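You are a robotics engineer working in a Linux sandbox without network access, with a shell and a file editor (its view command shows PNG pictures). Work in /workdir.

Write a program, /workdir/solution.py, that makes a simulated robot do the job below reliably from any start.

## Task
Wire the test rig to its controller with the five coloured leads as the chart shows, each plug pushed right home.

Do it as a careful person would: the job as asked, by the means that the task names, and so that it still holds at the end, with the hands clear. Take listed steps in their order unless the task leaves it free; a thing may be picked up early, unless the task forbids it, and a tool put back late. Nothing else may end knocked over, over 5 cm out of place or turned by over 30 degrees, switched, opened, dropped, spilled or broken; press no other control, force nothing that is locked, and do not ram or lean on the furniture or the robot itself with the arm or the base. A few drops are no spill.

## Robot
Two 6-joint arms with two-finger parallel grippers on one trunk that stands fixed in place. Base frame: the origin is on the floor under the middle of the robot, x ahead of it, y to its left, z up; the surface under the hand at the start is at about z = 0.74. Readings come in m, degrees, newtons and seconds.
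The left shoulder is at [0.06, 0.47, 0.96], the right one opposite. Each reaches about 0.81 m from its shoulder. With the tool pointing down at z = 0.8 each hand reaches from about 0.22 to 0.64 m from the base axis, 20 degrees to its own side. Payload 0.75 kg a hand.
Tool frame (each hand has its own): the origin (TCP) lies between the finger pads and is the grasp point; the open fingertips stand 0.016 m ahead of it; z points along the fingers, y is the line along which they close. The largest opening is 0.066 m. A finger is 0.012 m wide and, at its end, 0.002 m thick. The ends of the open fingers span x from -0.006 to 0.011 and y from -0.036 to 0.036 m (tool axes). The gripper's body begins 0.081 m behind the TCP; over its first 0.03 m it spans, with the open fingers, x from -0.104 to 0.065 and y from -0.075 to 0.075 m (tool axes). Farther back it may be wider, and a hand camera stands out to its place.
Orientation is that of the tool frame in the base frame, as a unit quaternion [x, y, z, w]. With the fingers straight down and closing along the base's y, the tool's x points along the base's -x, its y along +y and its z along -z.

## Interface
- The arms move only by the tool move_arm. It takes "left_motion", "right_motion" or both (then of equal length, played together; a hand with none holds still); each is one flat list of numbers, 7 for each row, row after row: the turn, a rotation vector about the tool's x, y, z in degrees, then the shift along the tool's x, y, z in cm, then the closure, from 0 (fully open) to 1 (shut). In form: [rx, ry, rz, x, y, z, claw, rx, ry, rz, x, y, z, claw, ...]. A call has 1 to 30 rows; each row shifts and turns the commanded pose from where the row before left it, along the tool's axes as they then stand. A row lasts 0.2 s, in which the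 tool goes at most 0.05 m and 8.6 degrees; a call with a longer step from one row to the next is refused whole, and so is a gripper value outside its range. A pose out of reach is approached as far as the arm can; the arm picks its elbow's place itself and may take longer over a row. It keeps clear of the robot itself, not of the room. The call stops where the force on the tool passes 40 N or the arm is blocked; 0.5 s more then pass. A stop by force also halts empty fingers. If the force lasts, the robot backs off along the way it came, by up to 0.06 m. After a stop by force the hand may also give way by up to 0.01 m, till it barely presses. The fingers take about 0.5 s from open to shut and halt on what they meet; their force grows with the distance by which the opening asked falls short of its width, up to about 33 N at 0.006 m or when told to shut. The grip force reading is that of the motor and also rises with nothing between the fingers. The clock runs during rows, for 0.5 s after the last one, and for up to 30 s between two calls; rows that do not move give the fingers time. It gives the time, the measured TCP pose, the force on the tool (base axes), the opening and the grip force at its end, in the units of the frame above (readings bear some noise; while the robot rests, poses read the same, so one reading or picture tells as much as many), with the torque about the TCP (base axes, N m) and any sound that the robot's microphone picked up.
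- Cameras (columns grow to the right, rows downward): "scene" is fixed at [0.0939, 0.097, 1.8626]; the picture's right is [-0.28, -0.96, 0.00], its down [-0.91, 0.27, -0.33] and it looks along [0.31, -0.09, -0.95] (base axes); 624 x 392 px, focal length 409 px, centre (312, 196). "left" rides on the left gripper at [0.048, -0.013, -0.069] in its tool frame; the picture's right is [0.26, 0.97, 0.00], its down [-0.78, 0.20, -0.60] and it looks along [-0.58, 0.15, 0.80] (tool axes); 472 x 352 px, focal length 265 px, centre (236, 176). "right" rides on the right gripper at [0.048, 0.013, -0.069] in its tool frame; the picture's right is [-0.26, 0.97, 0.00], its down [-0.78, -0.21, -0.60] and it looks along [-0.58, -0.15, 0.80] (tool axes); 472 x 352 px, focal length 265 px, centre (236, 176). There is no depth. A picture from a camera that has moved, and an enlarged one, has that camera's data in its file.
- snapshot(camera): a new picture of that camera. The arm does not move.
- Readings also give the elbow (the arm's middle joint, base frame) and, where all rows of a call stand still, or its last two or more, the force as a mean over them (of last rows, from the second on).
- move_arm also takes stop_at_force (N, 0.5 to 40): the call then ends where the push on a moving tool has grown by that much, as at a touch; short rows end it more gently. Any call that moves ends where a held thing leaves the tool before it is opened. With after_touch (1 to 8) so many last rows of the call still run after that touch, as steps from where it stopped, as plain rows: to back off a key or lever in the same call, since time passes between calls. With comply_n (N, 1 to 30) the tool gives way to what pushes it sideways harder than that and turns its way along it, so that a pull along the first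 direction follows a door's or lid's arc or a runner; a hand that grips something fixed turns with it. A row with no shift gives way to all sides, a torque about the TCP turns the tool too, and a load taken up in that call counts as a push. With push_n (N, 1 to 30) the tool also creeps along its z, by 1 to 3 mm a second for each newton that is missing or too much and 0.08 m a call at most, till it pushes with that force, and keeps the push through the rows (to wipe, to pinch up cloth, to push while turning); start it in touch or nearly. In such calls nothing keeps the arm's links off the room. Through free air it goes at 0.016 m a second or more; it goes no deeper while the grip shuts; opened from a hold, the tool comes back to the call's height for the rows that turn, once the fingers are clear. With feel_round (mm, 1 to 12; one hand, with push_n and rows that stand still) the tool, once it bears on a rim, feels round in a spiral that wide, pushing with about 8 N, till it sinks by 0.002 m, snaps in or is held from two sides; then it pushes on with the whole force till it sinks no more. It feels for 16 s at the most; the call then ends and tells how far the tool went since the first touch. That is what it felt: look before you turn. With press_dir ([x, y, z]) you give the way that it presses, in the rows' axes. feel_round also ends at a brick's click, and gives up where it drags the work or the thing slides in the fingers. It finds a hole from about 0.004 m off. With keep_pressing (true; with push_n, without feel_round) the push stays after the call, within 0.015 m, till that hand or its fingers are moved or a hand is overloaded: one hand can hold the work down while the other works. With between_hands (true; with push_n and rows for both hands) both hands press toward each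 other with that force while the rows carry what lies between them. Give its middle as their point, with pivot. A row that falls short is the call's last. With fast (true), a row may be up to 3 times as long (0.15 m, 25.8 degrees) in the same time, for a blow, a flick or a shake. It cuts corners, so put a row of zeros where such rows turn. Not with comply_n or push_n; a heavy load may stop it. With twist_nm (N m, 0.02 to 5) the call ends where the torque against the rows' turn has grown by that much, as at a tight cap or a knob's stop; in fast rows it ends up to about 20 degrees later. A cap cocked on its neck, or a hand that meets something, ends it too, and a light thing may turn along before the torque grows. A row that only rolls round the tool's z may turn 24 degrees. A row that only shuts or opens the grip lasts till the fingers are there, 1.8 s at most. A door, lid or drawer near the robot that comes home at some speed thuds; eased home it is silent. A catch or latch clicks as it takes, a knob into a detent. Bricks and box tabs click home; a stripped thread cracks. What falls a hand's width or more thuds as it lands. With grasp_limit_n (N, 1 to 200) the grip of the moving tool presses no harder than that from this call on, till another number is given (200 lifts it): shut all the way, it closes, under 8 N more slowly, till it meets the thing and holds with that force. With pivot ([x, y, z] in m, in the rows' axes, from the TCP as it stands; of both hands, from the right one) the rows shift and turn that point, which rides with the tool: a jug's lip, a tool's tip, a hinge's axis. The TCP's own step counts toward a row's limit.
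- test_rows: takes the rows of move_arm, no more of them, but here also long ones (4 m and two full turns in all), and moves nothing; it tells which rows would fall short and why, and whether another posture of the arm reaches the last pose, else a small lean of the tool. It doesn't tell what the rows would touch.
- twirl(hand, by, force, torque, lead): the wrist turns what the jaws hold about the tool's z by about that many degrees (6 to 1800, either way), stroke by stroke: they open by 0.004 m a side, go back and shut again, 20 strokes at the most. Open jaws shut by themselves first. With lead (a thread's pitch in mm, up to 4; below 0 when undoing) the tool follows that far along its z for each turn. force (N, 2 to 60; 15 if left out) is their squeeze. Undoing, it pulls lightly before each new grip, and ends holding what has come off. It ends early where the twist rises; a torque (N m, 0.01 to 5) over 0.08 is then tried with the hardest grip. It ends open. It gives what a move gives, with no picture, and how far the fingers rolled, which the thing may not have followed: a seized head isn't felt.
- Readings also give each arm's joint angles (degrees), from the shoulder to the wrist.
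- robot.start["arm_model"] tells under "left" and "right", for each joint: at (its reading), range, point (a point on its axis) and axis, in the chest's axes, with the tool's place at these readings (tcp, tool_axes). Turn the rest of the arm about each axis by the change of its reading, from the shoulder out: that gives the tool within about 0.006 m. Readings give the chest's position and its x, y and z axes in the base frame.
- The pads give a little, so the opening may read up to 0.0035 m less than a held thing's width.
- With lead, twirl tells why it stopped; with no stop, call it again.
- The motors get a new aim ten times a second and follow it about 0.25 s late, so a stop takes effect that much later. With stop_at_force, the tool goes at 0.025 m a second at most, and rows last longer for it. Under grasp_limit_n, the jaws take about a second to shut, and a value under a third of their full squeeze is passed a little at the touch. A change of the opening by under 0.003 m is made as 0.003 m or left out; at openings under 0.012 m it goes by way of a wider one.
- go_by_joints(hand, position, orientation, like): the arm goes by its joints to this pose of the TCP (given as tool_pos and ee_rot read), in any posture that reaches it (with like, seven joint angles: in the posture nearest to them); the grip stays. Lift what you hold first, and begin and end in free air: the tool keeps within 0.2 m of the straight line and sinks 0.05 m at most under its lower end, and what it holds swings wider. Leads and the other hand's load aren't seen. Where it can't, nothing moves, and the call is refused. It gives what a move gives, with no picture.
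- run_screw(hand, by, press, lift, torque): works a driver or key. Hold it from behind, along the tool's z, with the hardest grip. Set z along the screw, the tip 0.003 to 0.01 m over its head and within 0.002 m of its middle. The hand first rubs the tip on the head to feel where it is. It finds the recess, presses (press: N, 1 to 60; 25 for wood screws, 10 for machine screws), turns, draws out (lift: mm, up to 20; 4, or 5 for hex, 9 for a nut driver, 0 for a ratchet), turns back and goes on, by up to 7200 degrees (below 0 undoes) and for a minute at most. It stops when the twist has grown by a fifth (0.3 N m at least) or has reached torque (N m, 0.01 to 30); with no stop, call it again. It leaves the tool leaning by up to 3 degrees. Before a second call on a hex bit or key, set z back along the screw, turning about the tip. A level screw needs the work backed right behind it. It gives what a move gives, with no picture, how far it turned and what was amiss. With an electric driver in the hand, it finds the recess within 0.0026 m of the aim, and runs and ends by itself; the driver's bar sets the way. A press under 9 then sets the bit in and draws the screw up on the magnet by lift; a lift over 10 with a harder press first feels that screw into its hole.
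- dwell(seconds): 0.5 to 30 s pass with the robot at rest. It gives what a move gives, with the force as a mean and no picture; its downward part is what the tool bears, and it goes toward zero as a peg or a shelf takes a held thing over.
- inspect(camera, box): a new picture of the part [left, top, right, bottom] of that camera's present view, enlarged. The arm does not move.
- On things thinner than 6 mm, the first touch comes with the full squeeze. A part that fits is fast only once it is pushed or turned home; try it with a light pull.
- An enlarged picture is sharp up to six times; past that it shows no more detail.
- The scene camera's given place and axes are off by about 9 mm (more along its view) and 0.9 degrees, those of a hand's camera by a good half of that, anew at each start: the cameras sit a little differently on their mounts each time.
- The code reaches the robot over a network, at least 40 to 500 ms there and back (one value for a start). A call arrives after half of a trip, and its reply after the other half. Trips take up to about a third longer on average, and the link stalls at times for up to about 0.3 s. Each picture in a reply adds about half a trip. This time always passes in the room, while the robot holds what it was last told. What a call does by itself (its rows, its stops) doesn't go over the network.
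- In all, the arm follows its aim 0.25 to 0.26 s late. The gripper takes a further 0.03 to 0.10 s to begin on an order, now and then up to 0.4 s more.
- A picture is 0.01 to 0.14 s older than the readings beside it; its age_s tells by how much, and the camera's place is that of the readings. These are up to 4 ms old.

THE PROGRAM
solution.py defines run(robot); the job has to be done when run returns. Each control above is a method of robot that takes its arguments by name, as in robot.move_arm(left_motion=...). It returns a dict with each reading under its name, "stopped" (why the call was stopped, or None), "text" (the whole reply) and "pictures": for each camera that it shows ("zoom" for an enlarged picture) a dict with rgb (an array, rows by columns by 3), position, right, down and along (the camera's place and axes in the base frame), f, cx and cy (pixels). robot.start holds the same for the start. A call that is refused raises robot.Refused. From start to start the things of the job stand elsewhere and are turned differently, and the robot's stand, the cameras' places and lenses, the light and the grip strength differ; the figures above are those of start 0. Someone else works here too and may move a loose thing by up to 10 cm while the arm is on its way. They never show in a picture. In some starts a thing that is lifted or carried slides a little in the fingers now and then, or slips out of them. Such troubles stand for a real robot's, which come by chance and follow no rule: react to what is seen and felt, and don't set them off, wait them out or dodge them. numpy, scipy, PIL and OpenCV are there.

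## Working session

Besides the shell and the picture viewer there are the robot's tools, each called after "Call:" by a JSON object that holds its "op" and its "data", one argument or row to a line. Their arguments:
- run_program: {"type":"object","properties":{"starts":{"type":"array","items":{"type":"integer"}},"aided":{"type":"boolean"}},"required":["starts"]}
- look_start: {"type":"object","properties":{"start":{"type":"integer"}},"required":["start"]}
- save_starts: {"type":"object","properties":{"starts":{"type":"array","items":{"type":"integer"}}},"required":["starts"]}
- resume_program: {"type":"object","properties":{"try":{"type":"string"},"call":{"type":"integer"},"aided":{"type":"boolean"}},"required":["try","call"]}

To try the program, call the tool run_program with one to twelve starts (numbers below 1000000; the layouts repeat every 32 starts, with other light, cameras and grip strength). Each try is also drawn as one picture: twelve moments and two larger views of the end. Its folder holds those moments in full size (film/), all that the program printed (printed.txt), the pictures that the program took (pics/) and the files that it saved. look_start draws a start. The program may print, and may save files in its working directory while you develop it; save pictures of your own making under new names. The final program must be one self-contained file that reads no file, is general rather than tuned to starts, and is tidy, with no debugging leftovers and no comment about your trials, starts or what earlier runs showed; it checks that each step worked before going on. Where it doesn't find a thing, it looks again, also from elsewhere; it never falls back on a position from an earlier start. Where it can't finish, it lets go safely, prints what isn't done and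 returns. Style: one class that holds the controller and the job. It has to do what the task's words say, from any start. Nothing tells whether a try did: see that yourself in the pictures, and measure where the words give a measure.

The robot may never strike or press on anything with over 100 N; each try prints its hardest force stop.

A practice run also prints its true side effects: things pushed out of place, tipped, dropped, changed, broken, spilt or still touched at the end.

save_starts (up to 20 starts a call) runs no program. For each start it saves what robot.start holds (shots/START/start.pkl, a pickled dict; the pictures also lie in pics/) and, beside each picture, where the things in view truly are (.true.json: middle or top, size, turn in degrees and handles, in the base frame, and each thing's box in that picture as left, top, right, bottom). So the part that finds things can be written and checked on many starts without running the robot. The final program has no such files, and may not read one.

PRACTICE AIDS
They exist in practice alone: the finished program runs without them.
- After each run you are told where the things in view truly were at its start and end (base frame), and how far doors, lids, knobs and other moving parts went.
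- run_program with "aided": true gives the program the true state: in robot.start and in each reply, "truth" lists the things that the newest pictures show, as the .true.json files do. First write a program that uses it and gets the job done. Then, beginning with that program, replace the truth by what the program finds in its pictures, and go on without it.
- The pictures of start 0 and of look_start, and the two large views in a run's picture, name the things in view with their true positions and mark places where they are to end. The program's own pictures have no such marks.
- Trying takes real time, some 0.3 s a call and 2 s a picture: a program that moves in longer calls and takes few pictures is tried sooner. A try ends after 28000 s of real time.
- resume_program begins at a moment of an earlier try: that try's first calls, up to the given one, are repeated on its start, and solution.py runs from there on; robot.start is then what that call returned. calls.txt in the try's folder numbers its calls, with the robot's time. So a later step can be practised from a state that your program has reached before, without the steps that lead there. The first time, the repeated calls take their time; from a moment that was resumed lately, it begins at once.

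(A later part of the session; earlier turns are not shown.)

Call:
{"op": "run_program", "data": {
  "starts": [4004,4023,5000,5001,5002,5003,5005,5006,5007,5009,5010,5011]
}}

```text
start 4004: the program ran to its end; ended at 1086 s after 668 calls; force stops 3, the hardest at 40 N; side effects: none; picture: runs/043_start4004/film.png
truly, at the start (base frame, m): red lead middle [0.334, 0.027, 0.743]; red plug middle [0.327, 0.374, 0.748], turned 4.0 degrees; red plug middle [0.336, -0.321, 0.748], turned 3.0 degrees; black lead middle [0.237, -0.053, 0.743]; black plug middle [0.231, 0.273, 0.748], turned 2.0 degrees; black plug middle [0.244, -0.38, 0.748], turned 2.0 degrees; yellow lead middle [0.369, -0.055, 0.744]; yellow plug middle [0.271, 0.25, 0.748], turned 16.0 degrees; yellow plug middle [0.435, -0.368, 0.748], turned 13.0 degrees; green lead middle [0.271, 0.028, 0.743]; green plug middle [0.257, 0.388, 0.748], turned 3.0 degrees; green plug middle [0.287, -0.332, 0.748], turned 3.0 degrees; blue lead middle [0.414, 0.061, 0.743]; blue plug middle [0.369, 0.394, 0.748], turned 9.0 degrees; blue plug middle [0.458, -0.272, 0.748], turned 9.0 degrees
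truly, at the end (base frame, m): red lead middle [0.347, 0.194, 0.757]; red plug middle [0.481, 0.41, 0.79], turned -90.0 degrees; red plug middle [0.481, -0.035, 0.79], turned -92.0 degrees; black lead middle [0.365, 0.123, 0.758]; black plug middle [0.481, 0.345, 0.79], turned -90.0 degrees; black plug middle [0.481, -0.095, 0.79], turned -91.0 degrees; yellow lead middle [0.397, 0.038, 0.763]; yellow plug middle [0.479, 0.254, 0.79], turned 93.0 degrees; yellow plug middle [0.479, -0.235, 0.79], turned -89.0 degrees; green lead middle [0.338, -0.055, 0.757]; green plug middle [0.479, 0.18, 0.79], turned -89.0 degrees; green plug middle [0.479, -0.295, 0.79], turned 48.0 degrees; blue lead middle [0.428, 0.013, 0.757]; blue plug middle [0.479, 0.105, 0.79], turned -115.0 degrees; blue plug middle [0.479, -0.175, 0.79], turned 102.0 degrees
left hand, black lead: the plug has slid too far in the fingers
left hand, black lead: the plug has slid too far in the fingers
left hand, yellow lead: the plug has slid too far in the fingers
left hand, black lead: the plug slipped from the fingers
left hand, red lead: the plug has slid too far in the fingers
left hand, black lead: the plug has slid too far in the fingers
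left hand, black lead: the plug has slid too far in the fingers
left hand, yellow lead: the socket is empty
right hand, yellow lead: the socket is empty
gaps [-0.1, 0.1, 0.2, 0.0, 0.3, 0.6, 0.6, 0.7, 0.6, 0.4] real 2143

start 4023: the program ran to its end; ended at 400 s after 352 calls; force stops 8, the hardest at 40 N; side effects: none; picture: runs/043_start4023/film.png
truly, at the start (base frame, m): red lead middle [0.316, -0.067, 0.743]; red plug middle [0.37, 0.278, 0.748], turned -8.0 degrees; red plug middle [0.26, -0.411, 0.748], turned -7.0 degrees; black lead middle [0.331, -0.013, 0.743]; black plug middle [0.285, 0.306, 0.748], turned -4.0 degrees; black plug middle [0.378, -0.334, 0.748], turned 8.0 degrees; yellow lead middle [0.431, -0.043, 0.743]; yellow plug middle [0.441, 0.281, 0.748], turned -1.0 degrees; yellow plug middle [0.421, -0.367, 0.748], turned 1.0 degrees; green lead middle [0.276, 0.067, 0.744]; green plug middle [0.312, 0.419, 0.748], turned 2.0 degrees; green plug middle [0.313, -0.28, 0.748], turned -170.0 degrees; blue lead middle [0.41, 0.065, 0.744]; blue plug middle [0.383, 0.4, 0.748], turned -177.0 degrees; blue plug middle [0.496, -0.254, 0.748], turned 31.0 degrees
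truly, at the end (base frame, m): red lead middle [0.386, 0.184, 0.758]; red plug middle [0.531, 0.41, 0.79], turned -89.0 degrees; red plug middle [0.531, -0.035, 0.79], turned -90.0 degrees; black lead middle [0.403, 0.127, 0.762]; black plug middle [0.531, 0.345, 0.79], turned 91.0 degrees; black plug middle [0.531, -0.095, 0.79], turned -93.0 degrees; yellow lead middle [0.427, 0.008, 0.758]; yellow plug middle [0.529, 0.255, 0.79], turned 145.0 degrees; yellow plug middle [0.529, -0.235, 0.79], turned 95.0 degrees; green lead middle [0.382, -0.052, 0.759]; green plug middle [0.529, 0.18, 0.79], turned 90.0 degrees; green plug middle [0.529, -0.295, 0.79], turned 87.0 degrees; blue lead middle [0.386, -0.063, 0.76]; blue plug middle [0.529, 0.105, 0.79], turned 98.0 degrees; blue plug middle [0.529, -0.175, 0.79], turned 90.0 degrees

gaps [0.2, -0.0, 0.3, 0.4, 0.8, 0.7, 0.8, 0.5, 0.6, 0.5] real 852

start 5000: the program ran to its end; ended at 461 s after 374 calls; force stops 9, the hardest at 40 N; side effects: none; picture: runs/043_start5000/film.png
truly, at the start (base frame, m): red lead middle [0.365, -0.055, 0.743]; red plug middle [0.364, 0.295, 0.748], turned 4.0 degrees; red plug middle [0.35, -0.405, 0.748], turned 3.0 degrees; black lead middle [0.265, -0.041, 0.743]; black plug middle [0.266, 0.285, 0.748], turned 1.0 degrees; black plug middle [0.264, -0.368, 0.748], turned 1.0 degrees; yellow lead middle [0.528, -0.056, 0.743]; yellow plug middle [0.512, 0.268, 0.748], turned 4.0 degrees; yellow plug middle [0.544, -0.379, 0.748], turned 7.0 degrees; green lead middle [0.336, 0.05, 0.743]; green plug middle [0.375, 0.406, 0.748], turned -5.0 degrees; green plug middle [0.33, -0.31, 0.748], turned -6.0 degrees; blue lead middle [0.435, 0.091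, 0.743]; blue plug middle [0.461, 0.427, 0.748], turned -3.0 degrees; blue plug middle [0.408, -0.244, 0.748], turned -3.0 degrees
truly, at the end (base frame, m): red lead middle [0.386, 0.19, 0.758]; red plug middle [0.531, 0.41, 0.79], turned -89.0 degrees; red plug middle [0.531, -0.035, 0.79], turned -90.0 degrees; black lead middle [0.403, 0.128, 0.762]; black plug middle [0.531, 0.345, 0.79], turned 89.0 degrees; black plug middle [0.532, -0.095, 0.79], turned -91.0 degrees; yellow lead middle [0.453, -0.002, 0.764]; yellow plug middle [0.529, 0.255, 0.79], turned 90.0 degrees; yellow plug middle [0.529, -0.235, 0.79], turned 79.0 degrees; green lead middle [0.389, -0.054, 0.757]; green plug middle [0.529, 0.18, 0.79], turned 92.0 degrees; green plug middle [0.529, -0.295, 0.79], turned 73.0 degrees; blue lead middle [0.451, -0.045, 0.757]; blue plug middle [0.529, 0.105, 0.79], turned -96.0 degrees; blue plug middle [0.529, -0.175, 0.79], turned 42.0 degrees

gaps [0.1, -0.1, 0.2, 0.2, 0.4, 0.8, 0.9, 0.5, 0.5, 0.2] real 835

start 5001: the program ran to its end; ended at 617 s after 488 calls; force stops 7, the hardest at 40 N; side effects: none; picture: runs/043_start5001/film.png
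truly, at the start (base frame, m): red lead middle [0.496, 0.155, 0.743]; red plug middle [0.498, 0.491, 0.748], turned 17.0 degrees; red plug middle [0.526, -0.179, 0.748], turned 7.0 degrees; black lead middle [0.316, -0.023, 0.743]; black plug middle [0.354, 0.301, 0.748], turned -6.0 degrees; black plug middle [0.277, -0.348, 0.748], turned -6.0 degrees; yellow lead middle [0.51, 0.057, 0.744]; yellow plug middle [0.486, 0.374, 0.748], turned 1.0 degrees; yellow plug middle [0.512, -0.262, 0.748], turned 6.0 degrees; green lead middle [0.416, 0.165, 0.743]; green plug middle [0.405, 0.525, 0.748], turned 3.0 degrees; green plug middle [0.443, -0.194, 0.748], turned 4.0 degrees; blue lead middle [0.452, -0.018, 0.743]; blue plug middle [0.433, 0.318, 0.748], turned 7.0 degrees; blue plug middle [0.473, -0.353, 0.748], turned 6.0 degrees
truly, at the end (base frame, m): red lead middle [0.389, 0.171, 0.757]; red plug middle [0.531, 0.409, 0.79], turned -83.0 degrees; red plug middle [0.531, -0.035, 0.79], turned -90.0 degrees; black lead middle [0.403, 0.127, 0.761]; black plug middle [0.531, 0.345, 0.79], turned -80.0 degrees; black plug middle [0.531, -0.095, 0.79], turned -97.0 degrees; yellow lead middle [0.434, 0.025, 0.758]; yellow plug middle [0.529, 0.255, 0.79], turned -82.0 degrees; yellow plug middle [0.529, -0.235, 0.79], turned 93.0 degrees; green lead middle [0.388, -0.054, 0.757]; green plug middle [0.529, 0.18, 0.79], turned 87.0 degrees; green plug middle [0.529, -0.295, 0.79], turned 30.0 degrees; blue lead middle [0.473, -0.069, 0.757]; blue plug middle [0.529, 0.105, 0.79], turned -85.0 degrees; blue plug middle [0.529, -0.175, 0.79], turned 94.0 degrees

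gaps [1.5, 0.0, 0.3, 0.7, 0.2, 0.4, 0.7, 0.7, 0.7, 0.7] real 1276

start 5002: the program ran to its end; ended at 514 s after 423 calls; force stops 8, the hardest at 40 N; side effects: none; picture: runs/043_start5002/film.png
truly, at the start (base frame, m): red lead middle [0.323, -0.067, 0.743]; red plug middle [0.407, 0.267, 0.748], turned 168.0 degrees; red plug middle [0.28, -0.408, 0.748], turned -10.0 degrees; black lead middle [0.278, 0.002, 0.743]; black plug middle [0.3, 0.328, 0.748], turned -3.0 degrees; black plug middle [0.256, -0.323, 0.748], turned -3.0 degrees; yellow lead middle [0.49, 0.028, 0.743]; yellow plug middle [0.488, 0.352, 0.748], turned 2.0 degrees; yellow plug middle [0.494, -0.297, 0.748], turned 2.0 degrees; green lead middle [0.355, 0.024, 0.743]; green plug middle [0.346, 0.383, 0.748], turned 2.0 degrees; green plug middle [0.37, -0.336, 0.748], turned 3.0 degrees; blue lead middle [0.44, 0.106, 0.743]; blue plug middle [0.451, 0.442, 0.748], turned -1.0 degrees; blue plug middle [0.429, -0.231, 0.748], turned -1.0 degrees
truly, at the end (base frame, m): red lead middle [0.396, 0.164, 0.758]; red plug middle [0.531, 0.41, 0.79], turned -80.0 degrees; red plug middle [0.531, -0.035, 0.79], turned -89.0 degrees; black lead middle [0.401, 0.127, 0.765]; black plug middle [0.531, 0.345, 0.79], turned 59.0 degrees; black plug middle [0.531, -0.095, 0.79], turned -92.0 degrees; yellow lead middle [0.433, 0.006, 0.755]; yellow plug middle [0.529, 0.255, 0.79], turned 96.0 degrees; yellow plug middle [0.529, -0.235, 0.79], turned -167.0 degrees; green lead middle [0.391, -0.037, 0.759]; green plug middle [0.529, 0.18, 0.79], turned -92.0 degrees; green plug middle [0.529, -0.295, 0.79], turned -32.0 degrees; blue lead middle [0.4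, 0.011, 0.757]; blue plug middle [0.529, 0.105, 0.791], turned -97.0 degrees; blue plug middle [0.529, -0.175, 0.79], turned 59.0 degrees
right hand, green lead: the socket is empty
gaps [0.5, 0.2, 0.5, 0.6, 0.4, 0.4, 0.3, 0.5, 0.5, 0.3] real 982

start 5003: the program ran to its end; ended at 441 s after 365 calls; force stops 4, the hardest at 40 N; side effects: none; picture: runs/043_start5003/film.png
truly, at the start (base frame, m): red lead middle [0.333, -0.076, 0.743]; red plug middle [0.343, 0.273, 0.748], turned -8.0 degrees; red plug middle [0.332, -0.426, 0.748], turned 2.0 degrees; black lead middle [0.307, 0.028, 0.744]; black plug middle [0.336, 0.351, 0.748], turned 172.0 degrees; black plug middle [0.373, -0.275, 0.748], turned 39.0 degrees; yellow lead middle [0.421, 0.014, 0.743]; yellow plug middle [0.419, 0.338, 0.748], turned 2.0 degrees; yellow plug middle [0.424, -0.31, 0.748], turned 1.0 degrees; green lead middle [0.245, -0.141, 0.743]; green plug middle [0.265, 0.218, 0.748], turned -2.0 degrees; green plug middle [0.226, -0.501, 0.748], turned -1.0 degrees; blue lead middle [0.306, -0.072, 0.744]; blue plug middle [0.369, 0.259, 0.748], turned -9.0 degrees; blue plug middle [0.264, -0.404, 0.748], turned 4.0 degrees
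truly, at the end (base frame, m): red lead middle [0.336, 0.138, 0.758]; red plug middle [0.481, 0.36, 0.79], turned -92.0 degrees; red plug middle [0.481, -0.085, 0.79], turned 96.0 degrees; black lead middle [0.354, 0.07, 0.76]; black plug middle [0.481, 0.295, 0.79], turned -95.0 degrees; black plug middle [0.481, -0.145, 0.79], turned -89.0 degrees; yellow lead middle [0.377, -0.04, 0.758]; yellow plug middle [0.479, 0.205, 0.79], turned 90.0 degrees; yellow plug middle [0.479, -0.285, 0.79], turned 84.0 degrees; green lead middle [0.335, -0.104, 0.759]; green plug middle [0.479, 0.13, 0.79], turned -96.0 degrees; green plug middle [0.479, -0.345, 0.79], turned -90.0 degrees; blue lead middle [0.344, -0.054, 0.756]; blue plug middle [0.479, 0.055, 0.79], turned -90.0 degrees; blue plug middle [0.479, -0.225, 0.79], turned 105.0 degrees

gaps [0.5, 0.2, 0.5, 0.5, 0.3, 0.4, 0.2, 0.4, 0.2, 0.4] real 845

start 5005: the program ran to its end; ended at 442 s after 379 calls; force stops 3, the hardest at 40 N; side effects: none; picture: runs/043_start5005/film.png
truly, at the start (base frame, m): red lead middle [0.358, -0.047, 0.743]; red plug middle [0.357, 0.303, 0.748], turned -4.0 degrees; red plug middle [0.37, -0.397, 0.748], turned 3.0 degrees; black lead middle [0.263, -0.091, 0.743]; black plug middle [0.257, 0.235, 0.748], turned 2.0 degrees; black plug middle [0.269, -0.418, 0.748], turned 2.0 degrees; yellow lead middle [0.421, -0.03, 0.743]; yellow plug middle [0.411, 0.294, 0.748], turned 3.0 degrees; yellow plug middle [0.432, -0.354, 0.748], turned 3.0 degrees; green lead middle [0.319, 0.108, 0.743]; green plug middle [0.364, 0.465, 0.748], turned -6.0 degrees; green plug middle [0.276, -0.25, 0.748], turned -5.0 degrees; blue lead middle [0.378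, 0.037, 0.743]; blue plug middle [0.394, 0.373, 0.748], turned -2.0 degrees; blue plug middle [0.361, -0.299, 0.748], turned -17.0 degrees
truly, at the end (base frame, m): red lead middle [0.339, 0.18, 0.756]; red plug middle [0.481, 0.41, 0.79], turned -89.0 degrees; red plug middle [0.481, -0.035, 0.79], turned -91.0 degrees; black lead middle [0.352, 0.128, 0.763]; black plug middle [0.482, 0.345, 0.79], turned -89.0 degrees; black plug middle [0.481, -0.095, 0.79], turned 80.0 degrees; yellow lead middle [0.377, 0.009, 0.759]; yellow plug middle [0.479, 0.255, 0.79], turned 90.0 degrees; yellow plug middle [0.479, -0.235, 0.791], turned 85.0 degrees; green lead middle [0.337, -0.052, 0.759]; green plug middle [0.479, 0.18, 0.79], turned -89.0 degrees; green plug middle [0.479, -0.295, 0.79], turned 81.0 degrees; blue lead middle [0.329, -0.01, 0.758]; blue plug middle [0.479, 0.105, 0.79], turned -94.0 degrees; blue plug middle [0.479, -0.175, 0.79], turned -87.0 degrees

gaps [0.7, 0.4, 0.3, 0.1, 0.5, 0.8, 0.1, 0.8, 0.3, -0.1] real 956

start 5006: the program ran to its end; ended at 521 s after 437 calls; force stops 2, the hardest at 40 N; side effects: none; picture: runs/043_start5006/film.png
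truly, at the start (base frame, m): red lead middle [0.442, 0.071, 0.744]; red plug middle [0.415, 0.42, 0.748], turned 4.0 degrees; red plug middle [0.467, -0.279, 0.748], turned 3.0 degrees; black lead middle [0.282, -0.159, 0.743]; black plug middle [0.231, 0.163, 0.748], turned 10.0 degrees; black plug middle [0.334, -0.48, 0.748], turned 10.0 degrees; yellow lead middle [0.442, -0.143, 0.743]; yellow plug middle [0.463, 0.179, 0.748], turned 0.0 degrees; yellow plug middle [0.429, -0.464, 0.748], turned -1.0 degrees; green lead middle [0.31, -0.044, 0.743]; green plug middle [0.327, 0.316, 0.748], turned -2.0 degrees; green plug middle [0.295, -0.403, 0.748], turned 1.0 degrees; blue lead middle [0.402, -0.067, 0.743]; blue plug middle [0.44, 0.267, 0.748], turned -7.0 degrees; blue plug middle [0.365, -0.402, 0.748], turned -5.0 degrees
truly, at the end (base frame, m): red lead middle [0.34, 0.11, 0.757]; red plug middle [0.481, 0.31, 0.79], turned -89.0 degrees; red plug middle [0.481, -0.135, 0.79], turned -90.0 degrees; black lead middle [0.352, 0.027, 0.763]; black plug middle [0.481, 0.245, 0.79], turned -89.0 degrees; black plug middle [0.481, -0.195, 0.79], turned -81.0 degrees; yellow lead middle [0.375, -0.091, 0.759]; yellow plug middle [0.479, 0.155, 0.791], turned -151.0 degrees; yellow plug middle [0.479, -0.335, 0.79], turned 90.0 degrees; green lead middle [0.338, -0.15, 0.758]; green plug middle [0.479, 0.08, 0.79], turned -123.0 degrees; green plug middle [0.479, -0.395, 0.791], turned -75.0 degrees; blue lead middle [0.323, -0.111, 0.759]; blue plug middle [0.479, 0.006, 0.79], turned -92.0 degrees; blue plug middle [0.479, -0.275, 0.79], turned 76.0 degrees
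right hand, red lead: stopped in row 4 (right hand): the held thing left the tool; the commanded pose is now t
gaps [0.5, 0.8, 0.0, 0.4, 0.3, 0.4, 0.0, 0.3, 0.2, 0.2] real 1032

start 5007: the program ran to its end; ended at 577 s after 517 calls; force stops 2, the hardest at 40 N; side effects: none; picture: runs/043_start5007/film.png
truly, at the start (base frame, m): red lead middle [0.413, 0.099, 0.743]; red plug middle [0.39, 0.449, 0.748], turned 5.0 degrees; red plug middle [0.435, -0.251, 0.748], turned 5.0 degrees; black lead middle [0.239, 0.023, 0.743]; black plug middle [0.231, 0.35, 0.748], turned 3.0 degrees; black plug middle [0.263, -0.301, 0.748], turned 14.0 degrees; yellow lead middle [0.359, -0.112, 0.744]; yellow plug middle [0.4, 0.208, 0.748], turned 5.0 degrees; yellow plug middle [0.327, -0.433, 0.748], turned -5.0 degrees; green lead middle [0.276, -0.015, 0.743]; green plug middle [0.313, 0.342, 0.748], turned -3.0 degrees; green plug middle [0.237, -0.371, 0.748], turned 2.0 degrees; blue lead middle [0.379, -0.005, 0.743]; blue plug middle [0.357, 0.326, 0.748], turned 2.0 degrees; blue plug middle [0.401, -0.335, 0.748], turned -1.0 degrees
truly, at the end (base frame, m): red lead middle [0.401, 0.126, 0.756]; red plug middle [0.481, 0.36, 0.79], turned -26.0 degrees; red plug middle [0.481, -0.085, 0.79], turned 89.0 degrees; black lead middle [0.356, 0.065, 0.76]; black plug middle [0.481, 0.295, 0.79], turned -88.0 degrees; black plug middle [0.481, -0.145, 0.79], turned -90.0 degrees; yellow lead middle [0.375, -0.041, 0.76]; yellow plug middle [0.479, 0.205, 0.79], turned -90.0 degrees; yellow plug middle [0.479, -0.285, 0.79], turned -92.0 degrees; green lead middle [0.342, -0.093, 0.76]; green plug middle [0.479, 0.13, 0.79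], turned -90.0 degrees; green plug middle [0.479, -0.345, 0.791], turned -85.0 degrees; blue lead middle [0.323, -0.061, 0.755]; blue plug middle [0.479, 0.055, 0.79], turned -88.0 degrees; blue plug middle [0.479, -0.225, 0.79], turned 110.0 degrees
right hand, black lead: the plug does not go into its socket
gaps [0.4, 0.5, 0.6, 0.4, 0.3, 0.8, 0.4, 0.4, 0.4, -0.0] real 1205

start 5009: the program ran to its end; ended at 771 s after 682 calls; force stops 18, the hardest at 46 N; side effects: none; picture: runs/043_start5009/film.png
truly, at the start (base frame, m): red lead middle [0.487, -0.074, 0.743]; red plug middle [0.482, 0.276, 0.748], turned 2.0 degrees; red plug middle [0.49, -0.425, 0.748], turned 2.0 degrees; black lead middle [0.4, 0.148, 0.743]; black plug middle [0.397, 0.475, 0.748], turned 2.0 degrees; black plug middle [0.404, -0.178, 0.748], turned 2.0 degrees; yellow lead middle [0.511, 0.039, 0.743]; yellow plug middle [0.519, 0.363, 0.748], turned 0.0 degrees; yellow plug middle [0.504, -0.285, 0.748], turned 0.0 degrees; green lead middle [0.301, 0.039, 0.743]; green plug middle [0.282, 0.399, 0.748], turned 4.0 degrees; green plug middle [0.32, -0.321, 0.748], turned 4.0 degrees; blue lead middle [0.429, 0.025, 0.743]; blue plug middle [0.407, 0.361, 0.748], turned 5.0 degrees; blue plug middle [0.451, -0.31, 0.748], turned 5.0 degrees
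truly, at the end (base frame, m): red lead middle [0.421, 0.146, 0.761]; red plug middle [0.531, 0.41, 0.789], turned -90.0 degrees; red plug middle [0.531, -0.035, 0.79], turned -90.0 degrees; black lead middle [0.415, 0.105, 0.759]; black plug middle [0.531, 0.345, 0.79], turned 89.0 degrees; black plug middle [0.531, -0.095, 0.79], turned 91.0 degrees; yellow lead middle [0.43, 0.031, 0.764]; yellow plug middle [0.529, 0.255, 0.79], turned -88.0 degrees; yellow plug middle [0.529, -0.235, 0.79], turned -91.0 degrees; green lead middle [0.388, -0.058, 0.759]; green plug middle [0.529, 0.18, 0.79], turned -88.0 degrees; green plug middle [0.529, -0.295, 0.79], turned 23.0 degrees; blue lead middle [0.387, 0.01, 0.757]; blue plug middle [0.529, 0.105, 0.79], turned -90.0 degrees; blue plug middle [0.529, -0.174, 0.789], turned 112.0 degrees
left hand, red lead: the plug does not go right home
left hand, red lead: the plug does not go right home
right hand, yellow lead: the socket is empty
right hand, yellow lead: stopped in row 11 (right hand): the force on the tool passed its limit at 40 N (the r
gaps [1.4, 0.5, 0.2, 0.1, 0.5, 0.5, 0.3, 1.1, 0.6, 0.0] real 1695

start 5010: the program ran to its end; ended at 443 s after 375 calls; force stops 9, the hardest at 40 N; side effects: none; picture: runs/043_start5010/film.png
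truly, at the start (base frame, m): red lead middle [0.376, -0.055, 0.743]; red plug middle [0.395, 0.295, 0.748], turned -2.0 degrees; red plug middle [0.355, -0.405, 0.748], turned -2.0 degrees; black lead middle [0.291, 0.099, 0.743]; black plug middle [0.281, 0.425, 0.748], turned 3.0 degrees; black plug middle [0.301, -0.227, 0.748], turned 3.0 degrees; yellow lead middle [0.488, -0.028, 0.743]; yellow plug middle [0.487, 0.296, 0.748], turned 1.0 degrees; yellow plug middle [0.489, -0.352, 0.748], turned 1.0 degrees; green lead middle [0.33, 0.057, 0.743]; green plug middle [0.316, 0.417, 0.748], turned 3.0 degrees; green plug middle [0.344, -0.303, 0.748], turned 3.0 degrees; blue lead middle [0.435, 0.101, 0.743]; blue plug middle [0.427, 0.437, 0.748], turned 2.0 degrees; blue plug middle [0.442, -0.235, 0.748], turned 2.0 degrees
truly, at the end (base frame, m): red lead middle [0.388, 0.184, 0.757]; red plug middle [0.531, 0.41, 0.79], turned -89.0 degrees; red plug middle [0.531, -0.035, 0.79], turned -90.0 degrees; black lead middle [0.402, 0.125, 0.764]; black plug middle [0.531, 0.345, 0.79], turned 94.0 degrees; black plug middle [0.531, -0.095, 0.79], turned -91.0 degrees; yellow lead middle [0.426, 0.011, 0.759]; yellow plug middle [0.529, 0.255, 0.79], turned 88.0 degrees; yellow plug middle [0.529, -0.235, 0.791], turned 73.0 degrees; green lead middle [0.387, -0.053, 0.758]; green plug middle [0.529, 0.18, 0.789], turned -70.0 degrees; green plug middle [0.529, -0.295, 0.79], turned -66.0 degrees; blue lead middle [0.39, 0.016, 0.758]; blue plug middle [0.529, 0.105, 0.79], turned -89.0 degrees; blue plug middle [0.529, -0.175, 0.79], turned 87.0 degrees
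left hand, black lead: the plug has slid too far in the fingers
gaps [1.0, 0.1, 0.5, 1.0, 1.0, 0.5, 0.8, 0.5, 0.2, 0.5] real 942

start 5011: the program ran to its end; ended at 427 s after 377 calls; force stops 4, the hardest at 40 N; side effects: none; picture: runs/043_start5011/film.png
truly, at the start (base frame, m): red lead middle [0.254, -0.187, 0.743]; red plug middle [0.211, 0.16, 0.748], turned 3.0 degrees; red plug middle [0.282, -0.536, 0.748], turned 8.0 degrees; black lead middle [0.232, -0.036, 0.743]; black plug middle [0.228, -0.358, 0.748], turned 17.0 degrees; yellow lead middle [0.424, 0.004, 0.743]; yellow plug middle [0.429, 0.328, 0.748], turned 0.0 degrees; yellow plug middle [0.418, -0.321, 0.748], turned 0.0 degrees; green lead middle [0.309, -0.073, 0.743]; green plug middle [0.292, 0.286, 0.748], turned 4.0 degrees; green plug middle [0.328, -0.433, 0.748], turned 4.0 degrees; blue lead middle [0.35, -0.173, 0.743]; blue plug middle [0.355, 0.163, 0.748], turned 0.0 degrees; blue plug middle [0.344, -0.509, 0.748], turned 0.0 degrees
truly, at the end (base frame, m): red lead middle [0.336, 0.088, 0.759]; red plug middle [0.481, 0.31, 0.79], turned -91.0 degrees; red plug middle [0.482, -0.135, 0.79], turned 92.0 degrees; black lead middle [0.352, 0.026, 0.762]; black plug middle [0.481, 0.245, 0.79], turned -89.0 degrees; black plug middle [0.481, -0.195, 0.79], turned -90.0 degrees; yellow lead middle [0.375, -0.089, 0.761]; yellow plug middle [0.479, 0.155, 0.791], turned 99.0 degrees; yellow plug middle [0.479, -0.335, 0.79], turned 82.0 degrees; green lead middle [0.337, -0.155, 0.757]; green plug middle [0.479, 0.08, 0.791], turned -141.0 degrees; green plug middle [0.479, -0.395, 0.79], turned -89.0 degrees; blue lead middle [0.397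, -0.149, 0.759]; blue plug middle [0.479, 0.005, 0.79], turned -91.0 degrees; blue plug middle [0.479, -0.275, 0.791], turned -64.0 degrees

gaps [0.2, 0.8, 0.3, 0.2, 0.1, 0.3, 0.4, 0.2, 0.2, 0.6] real 791
```

```bash
cd /workdir && ls && cat mk.py && wc -l src/*.py && ls runs | tail -20
```

```text
__pycache__
base.py
black_views.pkl
dev.py
e1.py
e2.py
e3.py
ed.py
ef.py
final_a.py
fing.py
ins.pkl
ins2.pkl
k1.py
k10.py
k11.py
k12.py
k13.py
k14.py
k15.py
k16.py
k17.py
k18.py
k19.py
k2.py
k20.py
k21.py
k22.py
k23.py
k24.py
k25.py
k26.py
k27.py
k28.py
k29.py
k3.py
k30.py
k31.py
k32.py
k33.py
k34.py
k35.py
k36.py
k37.py
k38.py
k39.py
k4.py
k40.py
k41.py
k42.py
k43.py
k5.py
k6.py
k7.py
k8.py
k9.py
kin.py
lay.pkl
lay.py
lg.py
mk.py
mock.py
mont.py
mv.py
pan.pkl
paneldim.py
pics
plugdim.py
reach.pkl
rec.py
runs
scans.pkl
sheet.py
sheet2.py
shots
solution.py
solution_dev_037.py
src
src_v1
src_v2
src_v3
src_v4
src_v5
src_v6
src_v7
start0
t1.py
t2.py
t3.py
t4.py
t5.py
t6.py
t7.py
t8.py
t9.py
u.py
v
views.py
w10.pkl
x.py
x1.py
x10.py
x11.py
x12.py
x2.py
x3.py
x4.py
x5.py
x6.py
x7.py
x7h.py
x8.py
x9.py
import sys,dev,re
src=dev.source()
if len(sys.argv)==1: src=re.sub(r'(?m)^ *self\.note\(.*\n','',src)
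for f in sys.argv[1:]: src+='\n'+open(f).read()
open('/workdir/solution.py','w').write(src); compile(src,'s','exec')
  145 src/a_head.py
  196 src/b_arm.py
  197 src/c_see.py
  151 src/d_find.py
   61 src/e_job.py
  729 src/f_job.py
 1479 total
039_start4027
039_start4028
039_start4029
039_start4030
039_start4031
040_start4023
041_start4004
042_start4004
043_start4004
043_start4023
043_start5000
043_start5001
043_start5002
043_start5003
043_start5005
043_start5006
043_start5007
043_start5009
043_start5010
043_start5011
```

```bash
cd /workdir && cat lg.py; python3 mk.py && python3 -m py_compile solution.py && awk 'length>120' solution.py | wc -l && wc -l solution.py
```

```text
import sys,re
d,a,b=sys.argv[1],int(sys.argv[2]),int(sys.argv[3]); skip=sys.argv[4] if len(sys.argv)>4 else 'zzzz'; n=0
for l in open(f'runs/{d}/log.txt'):
    m=re.search(r'\[(\d+)\] |STOP (\d+)',l)
    if m: n=int(m[1] or m[2])
    if a<=n<=b and not re.search(skip,l): print(re.sub(r'\s+',' ',l.strip().replace('; the commanded pose is now the measured one','').replace('(the readings are from after the stop)',''))[:150])
0
1459 solution.py
```

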